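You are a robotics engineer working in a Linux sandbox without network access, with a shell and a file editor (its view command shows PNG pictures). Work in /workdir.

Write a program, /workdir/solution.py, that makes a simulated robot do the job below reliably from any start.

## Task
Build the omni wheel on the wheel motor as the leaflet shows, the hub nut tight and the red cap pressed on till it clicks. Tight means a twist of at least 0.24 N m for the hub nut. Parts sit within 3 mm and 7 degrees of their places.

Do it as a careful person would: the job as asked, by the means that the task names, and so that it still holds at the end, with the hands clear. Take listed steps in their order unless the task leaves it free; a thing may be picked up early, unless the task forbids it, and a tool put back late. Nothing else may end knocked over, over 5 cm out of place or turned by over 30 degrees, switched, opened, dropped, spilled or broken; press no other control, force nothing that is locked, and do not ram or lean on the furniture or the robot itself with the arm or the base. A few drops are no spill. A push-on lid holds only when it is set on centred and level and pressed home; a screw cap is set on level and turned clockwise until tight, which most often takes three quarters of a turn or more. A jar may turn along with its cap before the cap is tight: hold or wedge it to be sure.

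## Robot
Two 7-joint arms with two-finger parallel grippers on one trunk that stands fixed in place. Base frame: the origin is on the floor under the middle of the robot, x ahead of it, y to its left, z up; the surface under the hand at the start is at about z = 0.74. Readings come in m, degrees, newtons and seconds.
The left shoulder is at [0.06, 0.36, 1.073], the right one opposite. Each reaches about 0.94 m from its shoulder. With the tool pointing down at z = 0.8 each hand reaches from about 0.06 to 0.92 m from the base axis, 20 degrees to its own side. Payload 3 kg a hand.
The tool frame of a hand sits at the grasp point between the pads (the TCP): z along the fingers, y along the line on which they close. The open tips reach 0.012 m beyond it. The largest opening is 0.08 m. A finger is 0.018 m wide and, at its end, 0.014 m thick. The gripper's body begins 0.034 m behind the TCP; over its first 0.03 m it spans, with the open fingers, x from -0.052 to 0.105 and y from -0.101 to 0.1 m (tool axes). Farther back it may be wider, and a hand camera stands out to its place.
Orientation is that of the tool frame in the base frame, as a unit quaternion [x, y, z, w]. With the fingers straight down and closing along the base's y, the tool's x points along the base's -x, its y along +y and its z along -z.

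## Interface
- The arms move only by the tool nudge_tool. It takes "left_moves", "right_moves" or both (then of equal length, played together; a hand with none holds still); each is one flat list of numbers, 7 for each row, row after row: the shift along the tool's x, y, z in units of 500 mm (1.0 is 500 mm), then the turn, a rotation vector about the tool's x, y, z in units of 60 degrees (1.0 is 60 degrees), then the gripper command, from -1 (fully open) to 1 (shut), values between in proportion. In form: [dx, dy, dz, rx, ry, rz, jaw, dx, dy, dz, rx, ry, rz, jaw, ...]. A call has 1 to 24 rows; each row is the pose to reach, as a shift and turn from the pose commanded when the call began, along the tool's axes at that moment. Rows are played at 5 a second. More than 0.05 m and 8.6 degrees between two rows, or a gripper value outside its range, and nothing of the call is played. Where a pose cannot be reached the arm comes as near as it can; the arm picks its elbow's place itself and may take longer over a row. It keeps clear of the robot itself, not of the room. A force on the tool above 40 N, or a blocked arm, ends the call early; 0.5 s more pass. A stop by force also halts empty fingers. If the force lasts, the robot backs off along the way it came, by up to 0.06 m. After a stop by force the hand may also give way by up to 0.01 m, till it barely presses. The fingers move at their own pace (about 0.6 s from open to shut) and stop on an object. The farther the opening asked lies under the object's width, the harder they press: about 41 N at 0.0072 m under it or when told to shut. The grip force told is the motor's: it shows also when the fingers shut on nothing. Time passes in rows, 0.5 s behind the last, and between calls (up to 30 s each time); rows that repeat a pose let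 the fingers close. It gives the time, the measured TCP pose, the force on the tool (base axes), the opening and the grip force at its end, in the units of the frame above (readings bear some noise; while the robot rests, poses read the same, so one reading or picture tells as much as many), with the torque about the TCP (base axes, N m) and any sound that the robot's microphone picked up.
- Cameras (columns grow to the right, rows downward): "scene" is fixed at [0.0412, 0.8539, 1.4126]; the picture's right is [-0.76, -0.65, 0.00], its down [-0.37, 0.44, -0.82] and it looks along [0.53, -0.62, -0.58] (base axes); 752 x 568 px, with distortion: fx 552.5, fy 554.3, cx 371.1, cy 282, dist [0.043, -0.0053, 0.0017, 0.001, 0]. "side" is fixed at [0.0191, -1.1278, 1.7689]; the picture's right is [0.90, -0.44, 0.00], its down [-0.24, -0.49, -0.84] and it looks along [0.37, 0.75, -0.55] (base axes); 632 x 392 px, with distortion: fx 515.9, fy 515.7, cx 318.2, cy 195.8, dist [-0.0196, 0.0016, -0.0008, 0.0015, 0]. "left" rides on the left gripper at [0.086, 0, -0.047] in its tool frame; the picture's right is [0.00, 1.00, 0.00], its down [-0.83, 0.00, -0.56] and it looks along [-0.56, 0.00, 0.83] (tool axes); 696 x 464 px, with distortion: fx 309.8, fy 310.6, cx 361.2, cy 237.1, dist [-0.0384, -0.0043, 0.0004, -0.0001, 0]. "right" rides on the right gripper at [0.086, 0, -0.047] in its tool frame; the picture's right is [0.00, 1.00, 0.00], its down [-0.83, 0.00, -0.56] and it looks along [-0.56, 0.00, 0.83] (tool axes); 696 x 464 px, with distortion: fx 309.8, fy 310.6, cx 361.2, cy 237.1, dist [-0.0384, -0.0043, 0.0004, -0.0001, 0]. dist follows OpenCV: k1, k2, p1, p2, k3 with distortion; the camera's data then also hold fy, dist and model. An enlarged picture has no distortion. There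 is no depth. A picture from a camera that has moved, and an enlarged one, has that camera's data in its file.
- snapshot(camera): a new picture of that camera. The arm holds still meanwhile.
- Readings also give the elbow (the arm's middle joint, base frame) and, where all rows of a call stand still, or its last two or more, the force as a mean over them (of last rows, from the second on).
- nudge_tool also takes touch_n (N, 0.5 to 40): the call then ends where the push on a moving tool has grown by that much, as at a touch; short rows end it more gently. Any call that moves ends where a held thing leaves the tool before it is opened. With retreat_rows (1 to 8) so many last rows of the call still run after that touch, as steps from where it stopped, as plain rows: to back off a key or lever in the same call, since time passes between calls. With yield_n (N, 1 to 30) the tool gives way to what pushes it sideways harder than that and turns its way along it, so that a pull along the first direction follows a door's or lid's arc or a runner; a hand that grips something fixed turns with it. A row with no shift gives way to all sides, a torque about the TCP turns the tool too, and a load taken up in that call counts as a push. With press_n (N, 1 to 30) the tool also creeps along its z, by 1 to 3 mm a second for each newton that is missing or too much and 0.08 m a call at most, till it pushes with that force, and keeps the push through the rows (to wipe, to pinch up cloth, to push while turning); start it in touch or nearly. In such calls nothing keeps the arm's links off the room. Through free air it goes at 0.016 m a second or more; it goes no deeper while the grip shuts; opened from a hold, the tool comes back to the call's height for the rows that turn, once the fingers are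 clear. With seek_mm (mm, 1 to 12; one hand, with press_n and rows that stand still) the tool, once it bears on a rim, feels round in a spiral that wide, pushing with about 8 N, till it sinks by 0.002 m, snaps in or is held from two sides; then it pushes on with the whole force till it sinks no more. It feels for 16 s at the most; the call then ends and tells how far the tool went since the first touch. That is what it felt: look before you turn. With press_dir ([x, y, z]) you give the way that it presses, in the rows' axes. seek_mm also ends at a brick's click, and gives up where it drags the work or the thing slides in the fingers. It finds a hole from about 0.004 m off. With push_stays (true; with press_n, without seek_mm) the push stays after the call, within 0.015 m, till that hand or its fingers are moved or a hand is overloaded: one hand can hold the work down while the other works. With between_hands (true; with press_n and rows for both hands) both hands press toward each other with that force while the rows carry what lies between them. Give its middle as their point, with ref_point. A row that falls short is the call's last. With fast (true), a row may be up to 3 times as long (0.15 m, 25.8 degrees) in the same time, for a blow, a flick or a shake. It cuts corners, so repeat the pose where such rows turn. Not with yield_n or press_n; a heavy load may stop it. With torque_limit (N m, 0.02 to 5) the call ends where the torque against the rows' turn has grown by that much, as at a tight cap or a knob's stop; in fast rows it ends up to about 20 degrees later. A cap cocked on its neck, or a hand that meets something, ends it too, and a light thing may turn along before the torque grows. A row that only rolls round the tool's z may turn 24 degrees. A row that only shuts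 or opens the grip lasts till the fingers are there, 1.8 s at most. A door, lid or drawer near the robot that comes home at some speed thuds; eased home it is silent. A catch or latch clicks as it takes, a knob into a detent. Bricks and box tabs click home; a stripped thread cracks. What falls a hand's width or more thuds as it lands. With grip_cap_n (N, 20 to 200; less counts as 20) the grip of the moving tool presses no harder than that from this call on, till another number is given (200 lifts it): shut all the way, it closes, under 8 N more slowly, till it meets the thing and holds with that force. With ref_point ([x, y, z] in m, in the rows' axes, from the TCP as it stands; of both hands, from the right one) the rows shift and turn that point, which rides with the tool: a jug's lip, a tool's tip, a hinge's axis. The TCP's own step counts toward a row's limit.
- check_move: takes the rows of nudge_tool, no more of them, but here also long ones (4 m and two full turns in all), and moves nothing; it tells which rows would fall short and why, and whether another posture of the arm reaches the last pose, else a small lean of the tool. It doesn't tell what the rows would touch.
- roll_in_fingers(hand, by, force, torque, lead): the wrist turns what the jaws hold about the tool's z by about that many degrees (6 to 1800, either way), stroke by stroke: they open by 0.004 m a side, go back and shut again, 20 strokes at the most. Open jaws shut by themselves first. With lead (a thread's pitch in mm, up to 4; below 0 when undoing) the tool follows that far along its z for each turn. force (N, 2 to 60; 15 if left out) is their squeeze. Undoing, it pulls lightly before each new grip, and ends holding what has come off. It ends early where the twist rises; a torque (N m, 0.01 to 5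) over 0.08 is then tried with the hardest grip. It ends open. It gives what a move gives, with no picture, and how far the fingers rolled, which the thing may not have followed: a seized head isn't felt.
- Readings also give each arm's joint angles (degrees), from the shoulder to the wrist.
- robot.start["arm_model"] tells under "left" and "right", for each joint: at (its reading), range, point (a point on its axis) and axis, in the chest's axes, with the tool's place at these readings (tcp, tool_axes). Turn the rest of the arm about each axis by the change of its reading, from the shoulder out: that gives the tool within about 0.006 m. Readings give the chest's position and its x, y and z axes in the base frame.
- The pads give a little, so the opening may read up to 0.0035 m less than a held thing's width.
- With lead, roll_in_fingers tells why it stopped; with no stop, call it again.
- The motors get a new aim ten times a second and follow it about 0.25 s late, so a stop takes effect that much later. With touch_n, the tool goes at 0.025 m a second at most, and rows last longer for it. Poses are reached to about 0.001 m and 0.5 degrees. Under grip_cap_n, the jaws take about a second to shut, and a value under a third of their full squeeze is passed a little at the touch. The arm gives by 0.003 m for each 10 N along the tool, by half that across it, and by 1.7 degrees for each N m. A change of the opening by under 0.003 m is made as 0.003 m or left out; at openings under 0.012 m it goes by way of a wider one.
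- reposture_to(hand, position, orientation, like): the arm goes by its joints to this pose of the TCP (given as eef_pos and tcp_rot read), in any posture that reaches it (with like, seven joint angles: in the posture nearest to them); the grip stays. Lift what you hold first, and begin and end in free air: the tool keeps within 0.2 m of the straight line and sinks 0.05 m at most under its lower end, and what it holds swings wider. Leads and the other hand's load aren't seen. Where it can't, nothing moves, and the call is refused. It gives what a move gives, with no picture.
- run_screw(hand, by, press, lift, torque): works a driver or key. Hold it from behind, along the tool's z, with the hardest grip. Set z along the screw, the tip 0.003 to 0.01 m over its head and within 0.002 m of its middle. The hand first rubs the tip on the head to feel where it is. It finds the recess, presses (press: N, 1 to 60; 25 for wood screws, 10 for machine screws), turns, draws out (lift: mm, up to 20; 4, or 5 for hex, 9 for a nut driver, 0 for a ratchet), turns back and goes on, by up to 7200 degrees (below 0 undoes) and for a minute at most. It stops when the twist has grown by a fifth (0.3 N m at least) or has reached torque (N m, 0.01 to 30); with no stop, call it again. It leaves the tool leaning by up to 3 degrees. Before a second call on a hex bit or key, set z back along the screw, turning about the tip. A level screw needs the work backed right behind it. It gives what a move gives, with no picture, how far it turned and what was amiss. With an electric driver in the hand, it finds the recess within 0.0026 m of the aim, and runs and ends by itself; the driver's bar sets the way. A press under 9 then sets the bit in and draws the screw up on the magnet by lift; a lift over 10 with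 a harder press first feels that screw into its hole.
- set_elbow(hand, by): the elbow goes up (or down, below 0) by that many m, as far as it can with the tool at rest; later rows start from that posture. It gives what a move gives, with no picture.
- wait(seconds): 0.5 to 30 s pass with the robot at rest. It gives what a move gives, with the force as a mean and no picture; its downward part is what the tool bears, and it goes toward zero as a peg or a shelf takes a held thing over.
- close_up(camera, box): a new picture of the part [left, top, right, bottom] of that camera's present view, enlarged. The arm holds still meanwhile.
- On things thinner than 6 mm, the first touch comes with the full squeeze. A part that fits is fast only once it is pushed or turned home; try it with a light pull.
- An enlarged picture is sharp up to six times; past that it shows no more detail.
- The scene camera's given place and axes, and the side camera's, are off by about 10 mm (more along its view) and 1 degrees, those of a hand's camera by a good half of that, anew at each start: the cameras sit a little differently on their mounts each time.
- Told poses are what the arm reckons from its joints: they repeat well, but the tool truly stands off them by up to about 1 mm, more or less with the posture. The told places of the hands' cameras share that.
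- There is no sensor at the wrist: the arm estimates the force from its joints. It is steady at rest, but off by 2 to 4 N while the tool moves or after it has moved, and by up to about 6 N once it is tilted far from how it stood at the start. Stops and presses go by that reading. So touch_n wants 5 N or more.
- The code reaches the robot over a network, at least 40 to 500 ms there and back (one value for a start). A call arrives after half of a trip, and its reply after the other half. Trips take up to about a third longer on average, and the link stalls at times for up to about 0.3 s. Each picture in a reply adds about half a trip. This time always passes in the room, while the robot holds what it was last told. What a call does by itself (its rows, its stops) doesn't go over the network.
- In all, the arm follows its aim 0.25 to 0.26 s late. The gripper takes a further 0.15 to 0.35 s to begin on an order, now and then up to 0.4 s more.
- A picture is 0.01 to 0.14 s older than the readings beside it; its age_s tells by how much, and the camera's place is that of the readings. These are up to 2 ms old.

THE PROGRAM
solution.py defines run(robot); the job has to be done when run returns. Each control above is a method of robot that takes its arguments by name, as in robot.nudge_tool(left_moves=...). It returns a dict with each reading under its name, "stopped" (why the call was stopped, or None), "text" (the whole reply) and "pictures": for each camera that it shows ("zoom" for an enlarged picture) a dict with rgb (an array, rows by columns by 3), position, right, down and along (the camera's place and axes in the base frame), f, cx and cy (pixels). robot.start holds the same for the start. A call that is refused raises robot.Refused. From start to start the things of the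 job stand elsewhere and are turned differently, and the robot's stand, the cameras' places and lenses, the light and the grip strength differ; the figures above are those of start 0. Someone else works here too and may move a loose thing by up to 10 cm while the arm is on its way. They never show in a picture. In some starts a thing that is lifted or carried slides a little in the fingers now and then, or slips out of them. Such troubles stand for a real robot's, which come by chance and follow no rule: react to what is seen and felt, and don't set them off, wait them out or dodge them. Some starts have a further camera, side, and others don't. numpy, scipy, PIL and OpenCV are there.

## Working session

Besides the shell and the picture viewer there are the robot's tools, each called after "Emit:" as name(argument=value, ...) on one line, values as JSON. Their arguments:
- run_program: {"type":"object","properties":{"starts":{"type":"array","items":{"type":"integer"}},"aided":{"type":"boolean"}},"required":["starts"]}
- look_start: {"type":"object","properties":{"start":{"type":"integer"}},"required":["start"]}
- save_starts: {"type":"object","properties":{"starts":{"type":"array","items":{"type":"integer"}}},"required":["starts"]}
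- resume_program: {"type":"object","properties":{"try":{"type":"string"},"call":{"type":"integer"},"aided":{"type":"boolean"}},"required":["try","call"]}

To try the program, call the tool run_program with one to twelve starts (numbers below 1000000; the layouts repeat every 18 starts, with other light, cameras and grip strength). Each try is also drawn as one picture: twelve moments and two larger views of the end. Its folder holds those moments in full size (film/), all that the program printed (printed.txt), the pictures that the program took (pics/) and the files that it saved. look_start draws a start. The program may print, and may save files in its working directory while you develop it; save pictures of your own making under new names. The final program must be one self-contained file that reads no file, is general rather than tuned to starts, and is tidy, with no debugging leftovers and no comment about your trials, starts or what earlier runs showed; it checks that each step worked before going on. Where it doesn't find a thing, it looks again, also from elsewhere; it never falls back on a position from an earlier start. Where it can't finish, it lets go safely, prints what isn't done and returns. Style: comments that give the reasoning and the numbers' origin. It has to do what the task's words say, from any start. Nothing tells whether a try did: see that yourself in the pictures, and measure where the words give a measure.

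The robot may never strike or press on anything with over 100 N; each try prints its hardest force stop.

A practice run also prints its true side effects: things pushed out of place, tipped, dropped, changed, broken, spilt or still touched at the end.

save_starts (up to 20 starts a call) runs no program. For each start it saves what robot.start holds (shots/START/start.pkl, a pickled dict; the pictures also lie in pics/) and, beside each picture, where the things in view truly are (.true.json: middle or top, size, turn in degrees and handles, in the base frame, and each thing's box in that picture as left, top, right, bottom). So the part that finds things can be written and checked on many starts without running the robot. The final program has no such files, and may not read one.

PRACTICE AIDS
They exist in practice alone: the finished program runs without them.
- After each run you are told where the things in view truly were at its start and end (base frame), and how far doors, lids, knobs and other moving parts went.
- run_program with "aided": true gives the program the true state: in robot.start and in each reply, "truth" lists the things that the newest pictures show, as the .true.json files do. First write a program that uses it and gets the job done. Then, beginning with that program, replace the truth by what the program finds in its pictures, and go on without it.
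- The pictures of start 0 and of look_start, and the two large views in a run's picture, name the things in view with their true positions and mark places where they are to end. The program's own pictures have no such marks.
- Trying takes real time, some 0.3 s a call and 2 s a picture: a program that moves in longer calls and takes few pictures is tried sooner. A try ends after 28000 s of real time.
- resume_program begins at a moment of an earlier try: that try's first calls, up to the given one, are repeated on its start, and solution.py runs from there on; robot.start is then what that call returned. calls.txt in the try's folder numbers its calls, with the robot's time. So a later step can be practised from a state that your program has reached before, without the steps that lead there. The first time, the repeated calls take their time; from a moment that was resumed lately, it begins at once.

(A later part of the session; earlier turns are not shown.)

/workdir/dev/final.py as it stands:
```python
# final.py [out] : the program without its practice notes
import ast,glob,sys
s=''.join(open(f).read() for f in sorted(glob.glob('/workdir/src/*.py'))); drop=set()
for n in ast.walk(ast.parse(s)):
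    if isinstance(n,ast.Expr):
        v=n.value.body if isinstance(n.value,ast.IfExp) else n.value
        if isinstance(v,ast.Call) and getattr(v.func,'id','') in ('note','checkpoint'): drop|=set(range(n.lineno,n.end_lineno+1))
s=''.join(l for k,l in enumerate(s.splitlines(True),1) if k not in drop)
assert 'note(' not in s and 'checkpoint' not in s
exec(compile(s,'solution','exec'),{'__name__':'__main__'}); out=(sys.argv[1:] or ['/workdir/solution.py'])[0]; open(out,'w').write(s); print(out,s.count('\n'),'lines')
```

```bash
cd /workdir && sed -n 330,760p /tmp/final.py
```

```text
def wheel_shape():
    """The room that the finished wheel takes, with 5 mm to spare, in the motor's frame."""
    return Shape(3).ring(78, 52).ring(78, 70).ring(78, 90).ring(67, 99).ring(29, 105).lathe([(29, 52), (29, 105)])


def rack_shape():
    shape = Shape(4).box(-66, 66, -129.6, 129.6, 0, 4.8, edges_at=(0, 4.8))
    for x in (-56.2, -11.8, 11.8, 56.2):
        shape.box(x - 3, x + 3, -129.6, 129.6, 4.8, 20.5, edges_at=(4.8, 20.5))
    return shape


def block_shape():
    return Shape().box(-42, 42, -20, 20, 0, 19.6, edges_at=(0, 4.2, 19.6)).ring(4.8, 19.6, -22).ring(4.8, 19.6, 22)


def leaflet_shape():
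    """An A3 sheet at 60 degrees, with the wedge under it; the origin is at its foot, x behind."""
    slope = shift(z=4 * MM) @ turn("y", -60)
    shape = Shape(6).outline([(300, 210), (0, 210), (0, -210), (300, -210)], [0], slope)
    shape.cloud = carry(slope, np.mgrid[0:311:10, -210:211:10, 0:1].reshape(3, -1).T * MM)
    return shape.solid([(-2, 0), (165, 0), (155, 272)], -210, 210, turn("x", 90))


SHAPES = {"motor": motor_shape(), "rack": rack_shape(), "block": block_shape(), "leaflet": leaflet_shape(),
          "roller": roller_shape(), "dowel": dowel_shape(), "cap": cap_shape(),
          "spacer": spacer_shape(), "nut": nut_shape(), "wheel": wheel_shape(), "lettering": lettering_shape(),
          **{name: plate_shape(name) for name in PLATE_HEIGHT}}
LYING = turn("y", 90)  # lays a roller along x
CONTENTS = {"rack": ("roller", [shift(x * MM, (k - 2.5) * 42 * MM, 19.3 * MM) @ LYING
                                for k in range(6) for x in (-34, 34)]),
            "block": ("dowel", [shift(x * MM, 0, (4 + DOWEL_HALF) * MM) for x in (-22, 22)])}
HOLDERS = {part: holder for holder, (part, _) in CONTENTS.items()}

# The hand camera's told pose in the tool frame.
CAMERA_MOUNT = shift(0.0858, 0, -0.0467) @ turn("y", -34.24) @ turn("z", 90)
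FINGERTIP = 12.2 * MM  # beyond the TCP


def both_fingers(finger, opening):
    mirror = np.diag([1.0, -1, 1, 1])
    return Shape().add(finger, shift(y=opening / 2)).add(finger, mirror @ shift(y=opening / 2))


def finger_edges(opening):
    """The edges of the fingers that the hand's own camera sees; y counts outward from a pad's face."""
    finger = Shape(0.8).line((7.9, 1, 10.3), (7.9, 13, 10.3)).line((-7.3, 1, -6.4), (-7.3, 7, -6.4))
    for y in (9.5, 14.3):
        finger.line((9.1, y, -4.9), (9.1, y, 8.1))
    finger.line((9.1, 15.5, -6.1), (10.8, 26.3, -24.9)).line((9.1, 8.4, -6.1), (10.8, 18, -24.9))
    return both_fingers(finger.line((-8.3, 8.3, -6.4), (-10, 18, -24.9)), opening)


def finger_solids(opening, margin=1.0):
    """The room that the fingers take, in the tool frame."""
    across = pose(np.array([[0, 0, 1], [1, 0, 0], [0, 1, 0]]))  # polygons in (y, z), drawn out along x
    finger = Shape().box(-8.8 - margin, 8.8 + margin, -margin / 2, 14.5 + margin, -6 - margin, 12.2 + margin / 2)
    finger.solid([(8 - margin, -5), (18 - margin, -25), (18 - margin, -40), (26.5 + margin, -40),
                  (26.5 + margin, -24), (15.5 + margin, -5)], -10 - margin, 10 + margin, across)
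    return both_fingers(finger, opening)


def hand_body():
    """Palm, plug box, camera, its stalk and the wrist, in the tool frame."""
    side = turn("x", 90)  # polygons in (x, z), drawn out along y
    shape = Shape().solid([(-30, -100), (30, -100), (22, -50), (18, -34), (-18, -34), (-22, -50)], -104, 104, side)
    shape.box(-52, -20, -45, 45, -94, -45).box(66, 105, -18, 18, -75, -34)
    shape.solid([(22, -105), (34, -120), (95, -65), (80, -50)], -10, 10, side)
    return shape.lathe([(50, -260), (50, -100)])


HAND_BODY = hand_body()


# --------------------------------------------------------------------------
# Fitting shapes to pictures
# --------------------------------------------------------------------------

class View:
    """An undistorted picture with its camera's pose (x right, y down, z along)."""

    def __init__(self, picture):
        self.f, self.centre = picture["f"], np.array([picture["cx"], picture["cy"]])
        self.rgb = np.ascontiguousarray(picture["rgb"])
        self.size = np.array(self.rgb.shape[1::-1])
        if picture.get("dist") is not None:
            ideal = np.array([[self.f, 0, self.centre[0]], [0, self.f, self.centre[1]], [0, 0, 1]])
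            lens = ideal.copy()
            lens[1, 1] = picture.get("fy", self.f)
            maps = cv2.initUndistortRectifyMap(lens, np.array(picture["dist"], float), None, ideal,
                                               tuple(self.size.tolist()), cv2.CV_32FC1)
            self.rgb = cv2.remap(self.rgb, *maps, cv2.INTER_CUBIC, borderMode=cv2.BORDER_REPLICATE)
        axes = Rotation.from_matrix(np.c_[picture["right"], picture["down"], picture["along"]])
        self.camera = pose(axes.as_matrix(), picture["position"])
        self.blinds = []  # (shape, pose) of what is known to stand in the way
        self.tone = None  # if set, 0..1 for each pixel: how well its colour suits what is sought
        self.heeded = np.ones(self.rgb.shape[:2], np.float32)  # 0 where edges don't count
        self._slopes = None

    @property
    def eye(self):
        return self.camera[:3, 3]

    def project(self, points):
        local = (np.asarray(points) - self.eye) @ self.camera[:3, :3]
        depth = np.maximum(local[..., 2], 1e-3)
        return self.f * local[..., :2] / depth[..., None] + self.centre, depth

    def inside(self, pixels, margin=4):
        return ((pixels > margin) & (pixels < self.size - 1 - margin)).all(-1)

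    def sees(self, points, blinds=()):
        seen = self.inside(self.project(points)[0])
        for shape, T in [*self.blinds, *blinds]:
            back = inv(T)
            seen[seen] = ~shape.hides(carry(back, points[seen]), carry(back, self.eye))
        return seen

    def look_up(self, image, points):
        u, v = np.moveaxis(np.rint(self.project(points)[0]).clip(0, self.size - 1).astype(int), -1, 0)
        return image[v, u]

    def tone_at(self, points):
        return self.look_up(self.tone, points)

    def slopes(self):
        """Gradients (x, y) of brightness and two hues, in units of the picture's own grain.

        Dividing by the light round about makes an edge in a shadow count like one in full light."""
        if self._slopes is None:
            fine = cv2.GaussianBlur(self.rgb.astype(np.float32), (0, 0), 1.0)
            light = cv2.GaussianBlur(fine, (0, 0), 10) + 25
            mix = np.float32([[0.33, 0.34, 0.33], [0.5, 0, -0.5], [-0.25, 0.5, -0.25]])
            gx, gy = (cv2.transform(cv2.Sobel(fine, cv2.CV_32F, *d, scale=0.125) / light, mix)
                      for d in ((1, 0), (0, 1)))
            grain = 1.5 * np.median(np.abs(gx[::3, ::3]), axis=(0, 1)) + 0.0012
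            self._slopes = gx / grain, gy / grain
        return self._slopes


def sample(image, pixels):
    """Bilinear look-up of a two-dimensional array of pixel positions."""
    return cv2.remap(image, np.asarray(pixels, np.float32), None, cv2.INTER_LINEAR)


def visible_edges(shape, T, view, blinds=()):
    """The shape's edge samples that the view can see: points, pixels, normals, pixels a metre."""
    points, tangents = shape.edges_from(carry(inv(T), view.eye))
    points, tangents = carry(T, points), tangents @ T[:3, :3].T
    seen = view.sees(points, [*blinds, (shape, T)])
    points, tangents = points[seen], tangents[seen]
    pixels, depth = view.project(points)
    along = unit(view.project(points + 1e-4 * tangents)[0] - pixels)
    return points, pixels, np.c_[-along[:, 1], along[:, 0]], view.f / depth


def match_edges(view, pixels, normals, reach):
    """For each sample the offset of the best picture edge along its normal, and a weight 0..1."""
    span = int(min(2 * reach.max(), 60)) + 2
    offsets = np.arange(-span, span + 1.0)
    along = np.c_[normals[:, 1], -normals[:, 0]]
    line = pixels[:, None] + offsets[:, None] * normals[:, None]
    gx, gy = (sum(sample(g, line + side * along[:, None]) for side in (-2, 0, 2)) / 3
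              for g in view.slopes())
    nx, ny = normals[:, 0, None, None], normals[:, 1, None, None]
    across = np.linalg.norm(gx * nx + gy * ny, axis=2)
    skew = np.linalg.norm(gy * nx - gx * ny, axis=2)[:, 1:-1]
    before, here, after = across[:, :-2], across[:, 1:-1], across[:, 2:]
    # An edge is a peak of 2.5 grains or more that runs the model's way within about 27 degrees.
    peak = (here >= before) & (here > after) & (here > 2.5) & (here > 2 * skew)
    peak &= sample(view.heeded, line)[:, 1:-1] > 0.5
    merit = peak * np.sqrt(here) * np.exp(-0.5 * (offsets[1:-1] / reach[:, None]) ** 2)
    best = np.arange(len(pixels)), merit.argmax(1)
    before, here, after = before[best], here[best], after[best]
    fine = 0.5 * (after - before) / np.maximum(2 * here - before - after, 1e-6)
    return (offsets[1:-1][best[1]] + np.clip(fine, -0.5, 0.5),
            (merit[best] > 0.1) * np.minimum(here / 8, 1))


def edge_equations(shape, T, view, blinds, reach):
    """One round of matching: points, d(offset)/d(point), offsets (px), weights, pixels a metre."""
    points, pixels, normals, scale = visible_edges(shape, T, view, blinds)
    if not len(points):
        return points, points, scale, scale, scale
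    offset, weight = match_edges(view, pixels, normals, np.maximum(reach * scale, 1.2))
    lean = ((pixels - view.centre) * normals).sum(1) / view.f
    return points, (np.c_[normals, -lean] * scale[:, None]) @ view.camera[:3, :3].T, offset, weight, scale


def robust_solve(rows, offset, weight, width, so_far):
    """The step that explains the offsets, outliers beyond `width` fading out (Cauchy).

    The unknowns are scaled so that `so_far` plus the step is expected within one.
    Neighbouring samples share their errors, so each counts a quarter."""
    step = np.zeros(rows.shape[1])
    for _ in range(6):
        w = 0.25 * weight / (width ** 2 + (offset - rows @ step) ** 2)
        step = np.linalg.solve((rows.T * w) @ rows + np.eye(len(step)), (rows.T * w) @ offset - so_far)
    return step


def leeway(shifts, turns, axes=None):
    """How far a pose may be off: mm along and degrees about the given axes."""
    spread = np.diag(np.r_[np.multiply(shifts, MM), np.radians(turns)])
    return spread if axes is None else np.kron(np.eye(2), axes[:3, :3]) @ spread


def edge_support(shape, T, views, blinds=(), within=0.35 * MM):
    """The share of the shape's visible edges that the pictures bear out."""
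    hits = []
    for view in views:
        _, _, offset, weight, scale = edge_equations(shape, T, view, blinds, within)
        hits.append((weight > 0) & (np.abs(offset) < np.maximum(within * scale, 1.0)))
    hits = np.concatenate(hits)
    return hits.sum() / max(len(hits), 20)


def fit(shape, T, views, spread, blinds=(), reach=2 * MM):
    """The pose near T whose edges lie on the pictures', and its edge support."""
    total = np.zeros(6)
    for size in np.geomspace(reach, 0.3 * MM, 6):
        points, pull, offset, weight, scale = map(np.concatenate, zip(
            *(edge_equations(shape, T, view, blinds, size) for view in views)))
        if len(points) < 8:
            return T, 0.0
        rows = np.c_[pull, np.cross(points - T[:3, 3], pull)] @ spread
        step = robust_solve(rows, offset, weight, np.maximum(0.5 * size * scale, 0.5), total)
        total += step
        T = nudged(T, spread @ step)
    return T, edge_support(shape, T, views, blinds)


def edge_maps(view, blur):
    """For eight directions, how much of an edge lies within about `blur` pixels of each pixel."""
    gx, gy = view.slopes()
    xx, xy, yy = (gx * gx).sum(2), (gx * gy).sum(2), (gy * gy).sum(2)
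    strength = np.clip((np.sqrt(xx + yy) - 3) / 8, 0, 1) * view.heeded
    direction = np.arctan2(2 * xy, xx - yy)
    maps = []
    for k in range(8):
        agree = np.clip((np.cos(direction - k * np.pi / 4) - 0.6) / 0.3, 0, 1)
        grown = cv2.dilate(np.float32(strength * agree), np.ones((2 * int(blur / 2) + 1,) * 2, np.uint8))
        maps.append(cv2.GaussianBlur(grown, (0, 0), max(blur / 2, 0.5)))
    return np.array(maps)


def sweep(shape, guesses, shifts, grid, views, blinds=(), possible=True):
    """For every guess and every shift that is possible with it, a merit by the edges near it.

    `grid` is the spacing of the shifts."""
    merits = np.zeros((len(guesses), len(shifts)))
    for view in views:
        edges = edge_maps(view, 0.7 * grid * view.f / view.project(guesses[0][:3, 3])[1].clip(0.04))
        for merit, T, tried in zip(merits, guesses, np.broadcast_to(possible, merits.shape)):
            if not tried.any():
                continue
            points, _, normals, _ = visible_edges(shape, T, view, blinds)
            thin = slice(None, None, max(len(points) // 250 + 1, int(grid / MM / shape.spacing)))
            kind = np.rint(np.arctan2(normals[thin, 1], normals[thin, 0]) * 8 / np.pi).astype(int) % 8
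            pixels = view.project(points[thin] + shifts[tried, None])[0]
            u, v = np.moveaxis(np.rint(pixels).clip(0, view.size - 1).astype(int), 2, 0)
            share = (edges[kind, v, u] * view.inside(pixels)).sum(1) / (len(kind) + 10)
            if view.tone is not None:
                share *= view.tone_at(carry(T, shape.core) + shifts[tried, None]).mean(1) ** 2
            merit[tried] += share
    return merits


def disc_of_shifts(radius, grid, axes=np.eye(3)[:2]):
    line = np.arange(-int(radius / grid), int(radius / grid) + 1) * grid
    flat = np.stack(np.meshgrid(line, line), -1).reshape(-1, 2)
    return flat[np.linalg.norm(flat, axis=1) <= radius + 1e-9] @ axes


def search(shape, guesses, shifts, grid, views, spread, blinds=(), keep=3, possible=True):
    """Sweep, then fit the best few; the winner's pose and edge support."""
    merits, fits = sweep(shape, guesses, shifts, grid, views, blinds, possible), []
    while len(fits) < keep and merits.max() > 0:
        guess, best = np.unravel_index(merits.argmax(), merits.shape)
        fits.append(fit(shape, shift(*shifts[best]) @ guesses[guess], views, spread, blinds, grid))
        merits[guess, np.linalg.norm(shifts - shifts[best], axis=1) < 2.5 * grid] = 0
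    return max(fits, key=lambda found: found[1], default=(guesses[0], 0.0))


def other_edges(things, view):
    """1 for the pixels with edges that the known things don't account for and that are sharper than shadows."""
    gx, gy = view.slopes()
    direction = np.arctan2(2 * (gx * gy).sum(2), (gx * gx - gy * gy).sum(2))
    known = np.zeros((8, *direction.shape), np.uint8)
    for shape, T in things:
        _, pixels, normals, scale = visible_edges(shape, T, view, things)
        for pixel, (nx, ny), per_mm in zip(pixels, normals, scale * MM):
            ends = np.rint(pixel + np.outer([-0.5, 0.5], [ny, -nx]) * shape.spacing * per_mm).astype(int).tolist()
            cv2.line(known[round(np.arctan2(ny, nx) * 8 / np.pi) % 8], *map(tuple, ends), 1, int(2 * per_mm + 3))
    left = ~np.any([known[k] & (np.cos(direction - k * np.pi / 4) > 0.65) for k in range(8)], axis=0)
    strength = np.sqrt((gx * gx + gy * gy).sum(2))
    return np.float32(left & (strength > cv2.GaussianBlur(strength, (0, 0), 4)))


# --------------------------------------------------------------------------
# Finding things on the bench by their hue
# --------------------------------------------------------------------------

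# Hues are log(red / green) and log(blue / green), less the bench top's own. That takes
# out both the light and the camera's cast. The last number is how far a hue may stray.
BENCH_HUE = (0.0, 0.0, 0.09)
GREY = (-0.09, 0.24, 0.11)
HUES = {"blue plate": (-0.55, 0.76, 0.25), "orange plate": (0.58, -0.57, 0.25),
        "nut": (0.17, -0.75, 0.28), "cap": (1.0, 0.12, 0.35)}

# Per thing: the height (mm) of the face that shows most, half its length and width (one
# number: a radius), and the turn after which it looks the same.
FOOTPRINTS = {"motor": (8, (55, 55), 180), "rack": (15, (64, 130), 180), "block": (16, (42, 20), 180),
              "blue plate": (10, (72,), 180), "white plate": (14, (72,), 180), "orange plate": (5, (72,), 180),
              "spacer": (8, (14,), 0), "nut": (9, (17,), 0), "cap": (12, (11,), 0)}
BENCH_GRID = 4 * MM
BENCH_X, BENCH_Y = np.arange(0.16, 1.1, BENCH_GRID), np.arange(-0.8, 0.9, BENCH_GRID)  # within the arms' reach


def hue_picture(view):
    log = np.log(cv2.GaussianBlur(view.rgb.astype(np.float32), (0, 0), 1.0) + 6)
    return log[..., ::2] - log[..., 1:2]


def bench_points(z):
    return np.stack(np.meshgrid(BENCH_X, BENCH_Y, [z], indexing="ij"), -1)[:, :, 0]


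def bench_hue(view, bench_z):
    """The hue that most of the bench's middle has in this camera."""
    points = bench_points(bench_z)[::3, ::3].reshape(-1, 3)
    points = points[(np.abs(points[:, 0] - 0.6) < 0.2) & (np.abs(points[:, 1] - 0.1) < 0.5)]
    return np.median(sample(hue_picture(view), view.project(points[view.sees(points)])[0][None])[0], axis=0)


def likeness(hues, model):
    """0..1, near 1 within the model's stray and near 0 beyond twice that."""
    return np.exp(-0.25 * (((hues - model[:2]) ** 2).sum(-1) / model[2] ** 2) ** 2).astype(np.float32)


def footprint(half, yaw, grown):
    reach = int((np.linalg.norm(half) + 20) * MM / BENCH_GRID)
    line = np.arange(-reach, reach + 1) * BENCH_GRID / MM
    flat = np.stack(np.meshgrid(line, line, indexing="ij"), -1) @ turn("z", yaw)[:2, :2]
    if len(half) == 1:
        return np.float32(np.linalg.norm(flat, axis=2) <= half[0] + grown)
    return np.float32((np.abs(flat) <= np.add(half, grown)).all(2))


def patches(view, hues, model, z, half, most=4):
    """Where a patch of this hue and size lies at height z, with other hues round it: (merit, x, y, yaw)."""
    points = bench_points(z)
    seen = view.sees(points[::2, ::2].reshape(-1, 3)).reshape(points[::2, ::2].shape[:2])
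    seen = cv2.resize(np.float32(seen), points.shape[1::-1])
    own = sample(likeness(hues, model), view.project(points)[0]) * seen
    yaws = [0] if len(half) == 1 else np.arange(0, 180, 7.5)
    merits = []
    for yaw in yaws:
        inner = footprint(half, yaw, 0)
        rim = footprint(half, yaw, 16) - footprint(half, yaw, 5)
        merits.append(cv2.filter2D(own, -1, inner / inner.sum())
                      * cv2.filter2D(0.5 + 0.5 * seen - own, -1, rim / rim.sum()) ** 2)
    merit, best_yaw = np.max(merits, axis=0), np.argmax(merits, axis=0)
    found = []
    while len(found) < most and merit.max() > 0.1:
        cell = np.unravel_index(merit.argmax(), merit.shape)
        found.append((float(merit[cell]), *points[cell][:2], yaws[best_yaw[cell]]))
        merit[np.linalg.norm(points - points[cell], axis=2) < (max(half) + 8) * MM] = 0
    return found


def candidates(name, view, hues, bench_z):
    """Rough poses of the thing standing on the bench, with their merits."""
    height, half, _ = FOOTPRINTS[name]
    return [(merit, shift(x, y, bench_z) @ turn("z", yaw))
            for merit, x, y, yaw in patches(view, hues, HUES.get(name, GREY), bench_z + height * MM, half)]


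def pin_down(name, shape, rough, view, radius, spread, blinds=()):
    """Search round a rough pose on the bench, through all turns that its footprint leaves open."""
    _, half, period = FOOTPRINTS[name]
    if len(half) == 1:
        yaws = np.arange(0, 60, 3) if period else [0]
    else:
        yaws = np.arange(-12, 13, 3) if name != "rack" else np.arange(-6, 7, 1.5)
    grid = (1.5 if max(half) < 30 else 2.5) * MM
    T, support = search(shape, [rough @ turn("z", yaw) for yaw in yaws], disc_of_shifts(radius, grid), grid,
                        [view], spread, blinds)
    if name in PLATE_HEIGHT or name == "motor":
        T, support = fit(shape, turned_to_holes(name, T, [view]), [view], spread, blinds)
    return T, support


def turned_to_holes(name, T, views):
    """A star repeats every 60 degrees and the motor's foot every 90; the two dowel holes settle it."""
    holes = Shape(1.0)
    for side in (-1, 1):
        holes.ring(4.4, PLATE_HEIGHT.get(name, FLANGE_TOP) * (T[2, 2] > 0), side * DOWEL_RADIUS_ON_HUB)
    return max((T @ turn("z", yaw) for yaw in ((0, 90) if name == "motor" else (0, 60, 120))),
               key=lambda T: edge_support(holes, T, views, within=0.8 * MM))


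# --------------------------------------------------------------------------
# Finding a part by its edges, however it has come to lie
# --------------------------------------------------------------------------

def tone_picture(kind, view, hues):
    """Black rubber has no hue to go by, but it is at most half as bright as the bench top."""
    if kind == "dowel":  # polished steel mirrors the bench
        return np.maximum(likeness(hues, np.multiply(GREY, (1, 1, 1.3))), likeness(hues, BENCH_HUE))
    if kind != "roller":
        return likeness(hues, np.multiply(HUES.get(kind, GREY), (1, 1, 1.3)))
    grey = cv2.GaussianBlur(view.rgb.mean(2, dtype=np.float32), (0, 0), 1)
    return np.clip((0.7 - grey / np.average(grey, weights=likeness(hues, BENCH_HUE) + 1e-6)) / 0.25, 0, 1)


def middle_of(kind):
    return UP * {**PLATE_HEIGHT, **RING_HEIGHT}.get(kind, 0) * MM / 2


def radius_of(kind):
    return np.linalg.norm(SHAPES[kind].corners - middle_of(kind), axis=1).max()


def rests(kind):
    """The ways the part can lie on a level face, each with the turn after which it looks the same."""
    middle = middle_of(kind)
    radius = {"roller": ROLLER_RADIUS, "dowel": 4}.get(kind, RING_WIDTH.get(kind, 0) / 2)
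    on_side = shift(z=radius * MM) @ LYING @ shift(*-middle)
    flipped = shift(*2 * middle) @ turn("x", 180)
    if kind in PLATE_HEIGHT:
```

```bash
cd /workdir && sed -n 760,1250p /tmp/final.py
```

```text
    if kind in PLATE_HEIGHT:
        return [(np.eye(4), 60), (flipped, 60)]
    return {"roller": [(on_side, 180)], "dowel": [(on_side, 180), (shift(z=DOWEL_HALF * MM), 0)],
            "spacer": [(np.eye(4), 0), (on_side, 180)]}.get(kind, [(np.eye(4), 0), (flipped, 0), (on_side, 360)])


def attitudes(kind, rest, period, grid, tilts):
    """A resting pose, its middle at the origin, tilted, and turned in steps that move its rim by `grid`."""
    step = np.degrees(1.3 * grid / radius_of(kind))
    ways = (0, 180) if period > 90 else range(0, 360, 45)  # one that lies on its side only tilts end up
    leans = [np.eye(4)] + [turn("z", way) @ turn("y", tilt) @ turn("z", -way) for way in ways for tilt in tilts]
    return [turn("z", yaw) @ lean @ shift(*-carry(rest, middle_of(kind))) @ rest
            for yaw in np.arange(0, max(period, 1), step) for lean in leans]


def telling(shape, T, view):
    """A weight for a match of the shape's outline: a foreshortened one is more easily matched by chance."""
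    return np.sqrt(np.linalg.norm(np.cross(carry(T, shape.core), unit(T[:3, 3] - view.eye)).std(0)))


# --------------------------------------------------------------------------
# The arms
# --------------------------------------------------------------------------

FINGERS_DOWN = turn("y", 180)  # the camera is then on the robot's side
WIDE_OPEN = 0.08
ROW_SHIFT, ROW_TURN = 0.04, 8.0  # a little under the 0.05 m and 8.6 degrees that a row may have
ROWS_A_CALL = 24
TOUCH = 8  # N: twice the error of the force reading of a moving arm
GIVE = 0.5 * MM  # how far the told pose runs ahead of a pressing hand, for each newton


class Trouble(Exception):
    """A step did not go as planned; the text says what was seen or felt."""


class GiveUp(Exception):
    """Trying again won't help."""


def hand_pose(at, yaw=0.0, pitch=0.0, roll=0.0):
    """Fingers down and turned by yaw. A pitch over 0 leans the wrist away from the camera's side."""
    return shift(*at) @ turn("z", yaw) @ turn("x", roll) @ turn("y", pitch) @ FINGERS_DOWN


def lean_and_yaw(T):
    """A tool pose as a lean (rotation vector) of a hand that points down with some yaw."""
    axis = np.cross(-UP, T[:3, 2])
    lean = unit(axis) * np.arctan2(np.linalg.norm(axis), -T[2, 2])
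    return lean, heading(-Rotation.from_rotvec(-lean).apply(T[:3, 0].copy()))


class Joints:
    """An arm's kinematics, for many postures at once."""

    def __init__(self, model, chest):
        self.rest = np.radians(model["at"])
        self.low, self.high = np.radians(model["range"]).T
        self.points = carry(chest, model["point"])
        self.axes = unit(np.array(model["axis"]) @ chest[:3, :3].T)
        axes = Rotation.from_matrix(np.array(model["tool_axes"]).T).as_matrix()
        self.tool = chest @ pose(axes, model["tcp"])

    def forward(self, q):
        """Tool poses and Jacobians."""
        T = np.tile(np.eye(4), (len(q), 1, 1))
        points, axes = [], []
        for point, axis, angle in zip(self.points, self.axes, (q - self.rest).T):
            points.append(T[:, :3, :3] @ point + T[:, :3, 3])
            axes.append(T[:, :3, :3] @ axis)
            hinge = np.tile(np.eye(4), (len(q), 1, 1))
            hinge[:, :3, :3] = Rotation.from_rotvec(angle[:, None] * axis).as_matrix()
            hinge[:, :3, 3] = point - hinge[:, :3, :3] @ point
            T = T @ hinge
        T, points, axes = T @ self.tool, np.stack(points, 1), np.stack(axes, 1)
        jacobian = np.concatenate([np.cross(axes, T[:, None, :3, 3] - points), axes], 2)
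        return T, jacobian.transpose(0, 2, 1)

    def solve(self, goals, q):
        """Postures for the tool poses, by least joint motion from q, and their strain.

        A strain of 0 is easy. It grows near a joint's end, near a stretched or
        lined-up posture, and steeply where the pose is missed."""
        weights = np.array([1, 1, 1, 0.3, 0.3, 0.3])  # a radian counts like 0.3 m
        for _ in range(25):
            q = np.clip(q, self.low, self.high)
            T, jacobian = self.forward(q)
            twist = Rotation.from_matrix(goals[:, :3, :3] @ T[:, :3, :3].transpose(0, 2, 1)).as_rotvec()
            miss = np.c_[goals[:, :3, 3] - T[:, :3, 3], twist] * weights
            room = np.degrees(np.minimum(q - self.low, self.high - q))
            jacobian = jacobian * weights[:, None]
            eased = jacobian.transpose(0, 2, 1) * np.clip(room / 40, 0.1, 1)[:, :, None] ** 2
            q = q + (eased @ np.linalg.solve(jacobian @ eased + 1e-4 * np.eye(6), miss[:, :, None]))[:, :, 0].clip(-0.2, 0.2)
        agility = np.linalg.svd(jacobian, compute_uv=False)[:, -1]
        return q, ((np.clip(1 - room / 20, 0, 1) ** 2).sum(1) + np.clip(1 - agility / 0.09, 0, 1) ** 2
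                   + np.linalg.norm(miss, axis=1) / 0.004)


class Arm:
    """One arm: its last readings, and the pose it was told, from which a call's rows count."""

    def __init__(self, robot, side):
        self.robot, self.side = robot, side
        self.outward = 1 if side == "left" else -1
        chest = pose(np.array(robot.start["chest axes"]).T, robot.start["chest position"])
        self.joints = Joints(robot.start["arm_model"][side], chest)
        self.shoulder = self.joints.points[0]
        self.heard = ""
        self.read(robot.start)
        self.aim, self.jaw = self.tool, self.opening
        self.lens = dict(robot.start["pictures"][side])
        self.picture_size = np.array(self.lens.pop("rgb").shape[1::-1])
        self.mount = CAMERA_MOUNT  # the camera's pose in the tool frame, till it is measured
        self.load, self.hold = None, None  # the part in the fingers, and its pose in the tool frame

    def read(self, reply):
        def value(name):
            return np.array(reply[f"{self.side}_{name}"], float)

        self.tool = pose(Rotation.from_quat(value("tcp_rot")).as_matrix(), value("eef_pos"))
        self.force, self.moment = value("contact_force"), value("moment")
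        self.opening, self.squeeze = float(value("opening")), float(value("gripper_force"))
        self.angles = np.radians(value("joint angles"))
        self.heard += str(reply.get("heard", ""))

    def bearing(self, point):
        return heading(np.asarray(point) - self.shoulder)

    def wound_yaw(self, T):
        """Lean and yaw, the yaw within the one turn that the wrist's last joint covers."""
        lean, yaw = lean_and_yaw(T)
        middle = self.bearing(T[:3, 3] - 0.2 * T[:3, 2]) - 45 * self.outward
        return lean, middle + wrapped(yaw - middle)

    def between(self, A, B, fractions):
        """Poses on the straight way from A to B, turning the way round that the wrist allows."""
        (lean_a, yaw_a), (lean_b, yaw_b) = self.wound_yaw(A), self.wound_yaw(B)
        t = np.asarray(fractions)[:, None]
        poses = np.tile(np.eye(4), (len(t), 1, 1))
        yaws = Rotation.from_rotvec(np.radians(yaw_a + t * (yaw_b - yaw_a)) * UP)
        poses[:, :3, :3] = (Rotation.from_rotvec(lean_a + t * (lean_b - lean_a)) * yaws).as_matrix()
        poses = poses @ FINGERS_DOWN
        poses[:, :3, 3] = A[:3, 3] + t * (B[:3, 3] - A[:3, 3])
        return poses

    def rows_between(self, A, B, step=ROW_SHIFT):
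        (lean_a, yaw_a), (lean_b, yaw_b) = self.wound_yaw(A), self.wound_yaw(B)
        tip, spin = np.degrees(np.linalg.norm(lean_b - lean_a)), abs(yaw_b - yaw_a)
        count = int(max(apart(A, B)[0] / step, np.hypot(tip, spin + 0.4 * tip) / ROW_TURN)) + 1
        return list(self.between(A, B, np.arange(1, count + 1) / count))

    def postures(self, poses):
        """Joint angles and strain for each pose, sought from the plain posture with the elbow up."""
        plain = [[-self.outward * self.bearing(T[:3, 3]), 30, 0, 100, 0, 50,
                  self.outward * (self.wound_yaw(T)[1] - self.bearing(T[:3, 3]))] for T in poses]
        return self.joints.solve(np.array(poses), np.radians(plain))

    def moves(self, poses, jaws):
        rows, spin = [], np.zeros(3)
        for T, jaw in zip(poses, jaws):
            step = step_between(np.eye(4), inv(self.aim) @ T)
            # Past half a turn, the rotation vector has to grow on and not jump to the other side.
            spin = min(step[3:], step[3:] - 2 * np.pi * unit(step[3:]), key=lambda v: np.linalg.norm(v - spin))
            rows += [*(step[:3] / 0.5), *(np.degrees(spin) / 60), np.clip(1 - 2 * jaw / WIDE_OPEN, -1, 1)]
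        return {f"{self.side}_moves": [float(number) for number in rows]}

    def out_of_reach(self, route):
        """The robot's own verdict: the first pose of the route that it can't get to, or None."""
        each = ROWS_A_CALL // len(route)
        poses = [T for A, B in zip([self.aim, *route], route)
                 for T in self.between(A, B, np.arange(1, each + 1) / each)]
        try:
            verdict = self.robot.check_move(**self.moves(poses, [self.jaw] * len(poses)))["text"]
        except self.robot.Refused:
            return route[-1]
        short = re.search(r"fall short: row (\d+)", verdict)
        return route[(int(short[1]) - 1) // each] if short else None

    def play(self, poses, jaws=None, **options):
        """Play rows, in as many calls as it takes. Gives why the robot stopped, or None."""
        jaws = [self.jaw] * len(poses) if jaws is None else jaws
        for first in range(0, len(poses), ROWS_A_CALL):
            rows = slice(first, first + ROWS_A_CALL)
            reply = self.robot.nudge_tool(**self.moves(poses[rows], jaws[rows]), **options)
            self.read(reply)
            self.aim, self.jaw = poses[rows][-1], jaws[rows][-1]
            distance, angle = apart(self.aim, self.tool)
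            if reply["stopped"] or "press_n" in options or distance > 0.01 or angle > 3:
                self.aim = self.tool
                return reply["stopped"] or (None if "press_n" in options else "the arm fell short")
            if np.linalg.norm(self.force) < 6:  # in free air the readings correct the reckoned aim
                self.aim = nudged(self.aim, (0.3 if distance < 1.5 * MM else 1) * step_between(self.aim, self.tool))
        return None

    def go(self, *route, jaw=None, step=ROW_SHIFT):
        """Through free air, from pose to pose."""
        self.jaw = self.jaw if jaw is None else jaw
        rows = []
        for A, B in zip([self.aim, *route], route):
            rows += rows[-1:] + self.rows_between(A, B, step)  # a corner's row comes twice, or it is cut
        stopped = self.play(rows)
        if stopped:
            raise Trouble(f"the {self.side} arm stopped on its way: {stopped}")

    def home_in(self, T, **options):
        """A short move that counts from where the hand is, so it makes up for the arm's lag."""
        self.aim = self.tool
        return self.play(self.rows_between(self.aim, T, 0.006), **options)

    def feel_down(self, T, past=4 * MM):
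        """Down to T and a little past it, slowly at the end, till it touches. Gives the height over T."""
        self.aim, near = self.tool, raised(T, min(4 * MM, self.tool[2, 3] - T[2, 3]))
        rows = self.rows_between(self.aim, near, 5 * MM) + self.rows_between(near, raised(T, -past), 1.4 * MM)
        self.play(rows, touch_n=TOUCH)
        return self.tool[2, 3] - T[2, 3]

    def press_down(self, force, rows, **options):
        """Press while the rows play, then take the load off again."""
        down = [float(number) for number in self.aim[:3, :3].T @ -UP]
        self.play(rows, press_n=force, press_dir=down, **options)
        self.play([raised(self.aim, GIVE * max(self.force[2], 0))])
        self.aim = self.tool

    def roll(self, **options):
        """Turn what is between the fingers, stroke by stroke. Gives why the robot stopped, or None."""
        reply = self.robot.roll_in_fingers(hand=self.side, **options)
        self.read(reply)
        self.aim, self.jaw = self.tool, self.opening
        return reply["stopped"]

    def straighten(self):
        """Go back to the plain posture where the upper arm has wandered round. Wants much free air.

        Twisted by over 30 degrees, the shoulder flips over as the arm reaches out, and nears its joints' ends."""
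        plain = self.postures([self.aim])[0][0]
        if np.degrees(abs(self.angles[2] - plain[2])) > 25:
            with suppress(self.robot.Refused):
                self.read(self.robot.reposture_to(
                    hand=self.side, position=self.aim[:3, 3].tolist(), like=np.degrees(plain).tolist(),
                    orientation=Rotation.from_matrix(self.aim[:3, :3]).as_quat().tolist()))
                self.aim = self.tool

    def set_jaw(self, opening, **options):
        self.play([self.aim] * 2, [opening] * 2, **options)

    def rest(self, seconds=0.5):
        self.read(self.robot.wait(seconds=seconds))

    def looking_at(self, point, distance, yaw, pitch=0.0, roll=0.0):
        """The tool pose that has the point in the middle of the picture."""
        T = hand_pose((0, 0, 0), yaw, pitch, roll)
        return shift(*(point - carry(T @ self.mount, [0, 0, distance]))) @ T

    def picture(self, points=None):
        """A picture from this hand: the whole view, or the part round the points, enlarged."""
        if points is None:
            picture = self.robot.snapshot(camera=self.side)["pictures"][self.side]
        else:
            lens, size = self.lens, self.picture_size
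            local = carry(inv(self.tool @ self.mount), points)
            flat = (local[:, :2] / local[:, 2:].clip(0.01)).clip(-1.5, 1.5)
            flat *= 1 + lens["dist"][0] * (flat ** 2).sum(1, keepdims=True)
            pixels = (flat * lens["f"] + [lens["cx"], lens["cy"]]).clip(0, size)
            half = size * np.clip((np.ptp(pixels, axis=0) / size).max(), 1 / 6, 0.98) / 2  # sharp up to six times
            middle = ((pixels.min(0) + pixels.max(0)) / 2).clip(half, size - half)
            box = [int(edge) for edge in (*(middle - half), *(middle + half))]
            picture = self.robot.close_up(camera=self.side, box=box)["pictures"]["zoom"]
        view = View(picture)
        # The picture tells the hand's axes with one more digit than the readings do.
        self.tool = pose((view.camera @ inv(CAMERA_MOUNT))[:3, :3], self.tool[:3, 3])
        view.camera = self.tool @ self.mount
        view.blinds = [(finger_solids(self.opening), self.tool)]
        return view


def ball(centre, radius):
    """A few points that span a ball, to say what a picture should show."""
    return np.asarray(centre) + radius * np.r_[np.eye(3), -np.eye(3)]


# --------------------------------------------------------------------------
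# The bench: what stands where, and how the hands get about
# --------------------------------------------------------------------------

KIT = ("block", "rack", *PLATE_HEIGHT, *RING_HEIGHT)
ON_BENCH = leeway([10, 10, 1.5], [0.3, 0.3, 10])
UNKNOWN_MOUNT = leeway([20, 20, 10], [1, 1, 10])  # till it is measured how the camera sits on the hand
FOUND = 0.5  # edge support from which a fit is believed
ROUND_WHEEL = 0.115  # the wheel's radius, half a roller's length, and room to cut corners


@dataclass(eq=False)
class Thing:
    kind: str
    pose: np.ndarray
    holder: "Thing" = None  # the rack, block or motor that it sits on

    @property
    def shape(self):
        return SHAPES[self.kind]

    @property
    def at(self):
        return self.pose[:3, 3]


def filled(kind):
    """The thing's shape; of a rack or block, the edges that show whether it is full or not."""
    shape = Shape().add(SHAPES[kind], np.eye(4))
    part, places = CONTENTS.get(kind, (None, []))
    for place in places:
        shape.add(SHAPES[part], place, edges=False)
    return shape


def span(shape, T, margin):
    """Points that a picture has to show to have the shape in it, with a margin."""
    return (carry(T, shape.corners)[:, None] + ball(np.zeros(3), margin)).reshape(-1, 3)


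def cover(things, view):
    """1 for the pixels within the things' convex outlines."""
    inside = np.zeros(view.size[::-1], np.float32)
    for thing in things:
        pixels, depth = view.project(carry(thing.pose, thing.shape.corners))
        if depth.max() > 0.03:
            cv2.fillConvexPoly(inside, cv2.convexHull(np.int32(pixels.clip(-1e6, 1e6))), 1)
    return inside


class Bench:
    def __init__(self, robot):
        self.robot = robot
        self.arms = [Arm(robot, "left"), Arm(robot, "right")]
        self.z = 0.74  # as the task gives it, till the motor's foot is measured
        self.things = []
        self.motor = None
        self.hues = {}  # of the bench top, for each hand's camera
        self.unparked = list(self.arms)
        self.failed_grips = []  # tool poses that are better not tried again
        self.enlarged = []  # places that the search for a lost part has already had a close look at

    def loose(self, kind):
        return [thing for thing in self.things if thing.kind == kind and thing.holder is not self.motor]

    def on(self, holder):
        return [thing for thing in self.things if thing.holder is holder]

    def blinds(self, *but):
        return [(thing.shape, thing.pose) for thing in self.things if thing not in but]

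    def cloud(self, *but):
        return np.concatenate([np.zeros((0, 3))] + [carry(T, shape.cloud) for shape, T in self.blinds(*but)])

    def move(self, thing, T):
        """Note a new pose; what sits on the thing goes along."""
        change = T @ inv(thing.pose)
        for each in (thing, *self.on(thing)):
            each.pose = change @ each.pose

    def forget(self, thing):
        self.things = [each for each in self.things if thing not in (each, each.holder)]

    def clearance(self, shape, T, cloud, most=0.03):
        """How far the shape at T keeps from the cloud and the bench top, up to `most`."""
        local = carry(inv(T), cloud)
        near = ((local > shape.corners.min(0) - most) & (local < shape.corners.max(0) + most)).all(1)
        return min(shape.distance(local[near]).min(initial=most), carry(T, shape.corners)[:, 2].min() - self.z)

    # ---- getting about

    def detour(self, arm, A, B):
        """Corners that take a part round the wheel, not across it, where a fall would spoil the work."""
        fractions = np.linspace(0, 1, 60)
        line = (arm.between(A, B, fractions)[:, :3, 3] - self.motor.at) * [1, 1, 0]
        radii = np.linalg.norm(line, axis=1)
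        if min(radii[0], radii[-1]) < 0.045:  # to or from the hub: one corner, where the height may change
            near = fractions[radii < ROUND_WHEEL + 2 * np.linalg.norm(arm.hold[:3, 3])]
            return list(arm.between(A, B, [t for t in near[[0, -1]] if 0 < t < 1] or [0]))
        if radii.min() > ROUND_WHEEL:
            return []
        first, last = (heading(point) for point in line[radii <= ROUND_WHEEL][[0, -1]])
        short = wrapped(last - first)
        for arc in (short, short - 360 * np.sign(short)):
            angles = first + np.linspace(0, arc, int(abs(arc) / 50) + 2)
            corners = [carry(turn("z", angle), [ROUND_WHEEL, 0, 0]) for angle in angles]
            covered = np.cumsum(np.linalg.norm(np.diff([line[0], *corners], axis=0), axis=1) + MM)
            poses = arm.between(A, B, covered / covered[-1])
            poses[:, :2, 3] = (self.motor.at + corners)[:, :2]
            if arm.postures(poses)[1].max() < 1.2:
                return list(poses)
        return []

    def route(self, arm, goal, direct=False):
        """Up, across and down, no higher than it takes to pass everything by 2 cm."""
        cloud = self.cloud()
        hand = Shape().add(HAND_BODY, np.eye(4), False).add(finger_solids(arm.opening), np.eye(4), False)
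        if arm.load:
            low, high = arm.load.shape.corners.min(0) / MM, arm.load.shape.corners.max(0) / MM
            hand.box(*np.c_[low, high].ravel(), frame=arm.hold)
        corners = [arm.aim, *(self.detour(arm, arm.aim, goal) if arm.load and not direct else []), goal]
        lowest, levels = min(arm.aim[2, 3], goal[2, 3]), []
        corners[1:-1] = [raised(T, lowest - T[2, 3]) for T in corners[1:-1]]
        for leg in zip(corners, corners[1:]):
            for z in lowest + np.arange(0, 0.35, 0.01):
                A, B = (no_lower_than(z, T) for T in leg)
                if all(self.clearance(hand, T, cloud) > 0.02 for T in [A, *arm.rows_between(A, B, 0.02)][::-1]):
                    break
            levels.append(z)
        route = corners[:1]
        for k in range(len(levels)):
            z = min(max(levels[:k + 1]), max(levels[k:]))  # no dips between two high legs
            route += [no_lower_than(z, T) for T in corners[k:k + 2]]
        return [B for A, B in zip(route, route[1:] + [goal]) if not np.allclose(A, B, atol=1e-4)] or [goal]

    def make_room(self, arm):
        for other in self.unparked:
            if other is not arm:
                self.park(other)

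    def out_of_reach(self, arm, route):
        self.make_room(arm)
        return arm.out_of_reach(route)

    def travel(self, arm, goal, jaw=None):
        for attempt in range(3):
            if attempt == 2:  # from there the arm sets out in a plain posture
                self.park(arm)
            route = self.route(arm, goal, direct=attempt > 0)
            if self.out_of_reach(arm, route) is None:
                self.unparked = [arm]
                return arm.go(*route, jaw=jaw)
        raise Trouble(f"the {arm.side} arm can't get there")

    def park(self, arm):
        """Beside its own shoulder, out of the other arm's way and high above the bench."""
        rest = hand_pose((arm.shoulder[0] + 0.3, arm.shoulder[1] + 0.19 * arm.outward, self.z + 0.36), 20 * arm.outward)
        arm.go(*self.route(arm, rest))
        arm.straighten()
        self.unparked = [other for other in self.unparked if other is not arm]

    def look_at(self, point, distance, yaws=range(0, 360, 45), arms=None, dislike=lambda eye: 0):
        """Bring a hand's camera to an easy pose that looks down on the point. Gives that arm, or None."""
        cloud, choices = self.cloud(), []
        for arm in arms or self.arms:
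            poses = [arm.looking_at(point, distance * farther, arm.bearing(point) + yaw, pitch)
                     for yaw in yaws for pitch in (-15, 0, 20) for farther in (1, 1.4)]
            for T, strain in zip(poses, arm.postures(poses)[1]):
                if strain < 1 and self.clearance(HAND_BODY, T, cloud, 0.07) > 0.06:
                    eye = (T @ arm.mount)[:3, 3]
                    choices.append((strain + apart(arm.tool, T)[1] / 400 + angle_between(eye - point, UP) / 100 + dislike(eye)
                                    + 2 * np.linalg.norm(eye - point) / distance + np.linalg.norm(point - arm.shoulder)
                                    + 0.1 * (arm not in self.unparked), arm, T))
        for _, arm, T in sorted(choices, key=lambda choice: choice[0])[:6]:
            if self.out_of_reach(arm, self.route(arm, T)) is None:
                self.unparked = [arm]
                arm.go(*self.route(arm, T), jaw=None if arm.load else WIDE_OPEN)
                return arm
        return None

    # ---- finding things

    def overview(self, arm):
        """The hand camera's whole view, and its hues against the bench top's."""
        view = arm.picture()
        hues = hue_picture(view)
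        if arm not in self.hues:
            self.hues[arm] = bench_hue(view, self.z)
        return view, hues - self.hues[arm]

    def spot(self, arm, kind, view, hues, spread=ON_BENCH):
        """Enlarge the likeliest patches till the thing's edges fit one. Gives the thing or None."""
        shape = filled(kind)
        view.blinds, own = view.blinds + self.blinds(), view.blinds
        guesses = candidates(kind, view, hues, self.z)
        view.blinds = own
        for merit, rough in guesses[:3]:
            if merit < 0.6 * guesses[0][0] or merit < (0.15 if kind in PLATE_HEIGHT else 0.4):
                break
            if view.sees(carry(rough, shape.cloud), self.blinds()).mean() < 0.8:
                continue
            zoom = arm.picture(span(shape, rough, 0.015))
            T, support = pin_down(kind, shape, rough, zoom, 0.025, spread, self.blinds())
            if support > FOUND:
                thing = Thing(kind, T)
                self.things.append(thing)
                if kind in CONTENTS:
                    view.tone = tone_picture(CONTENTS[kind][0], view, hues)
                    self.count_contents(thing, view, zoom)
                return thing
        return None
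```

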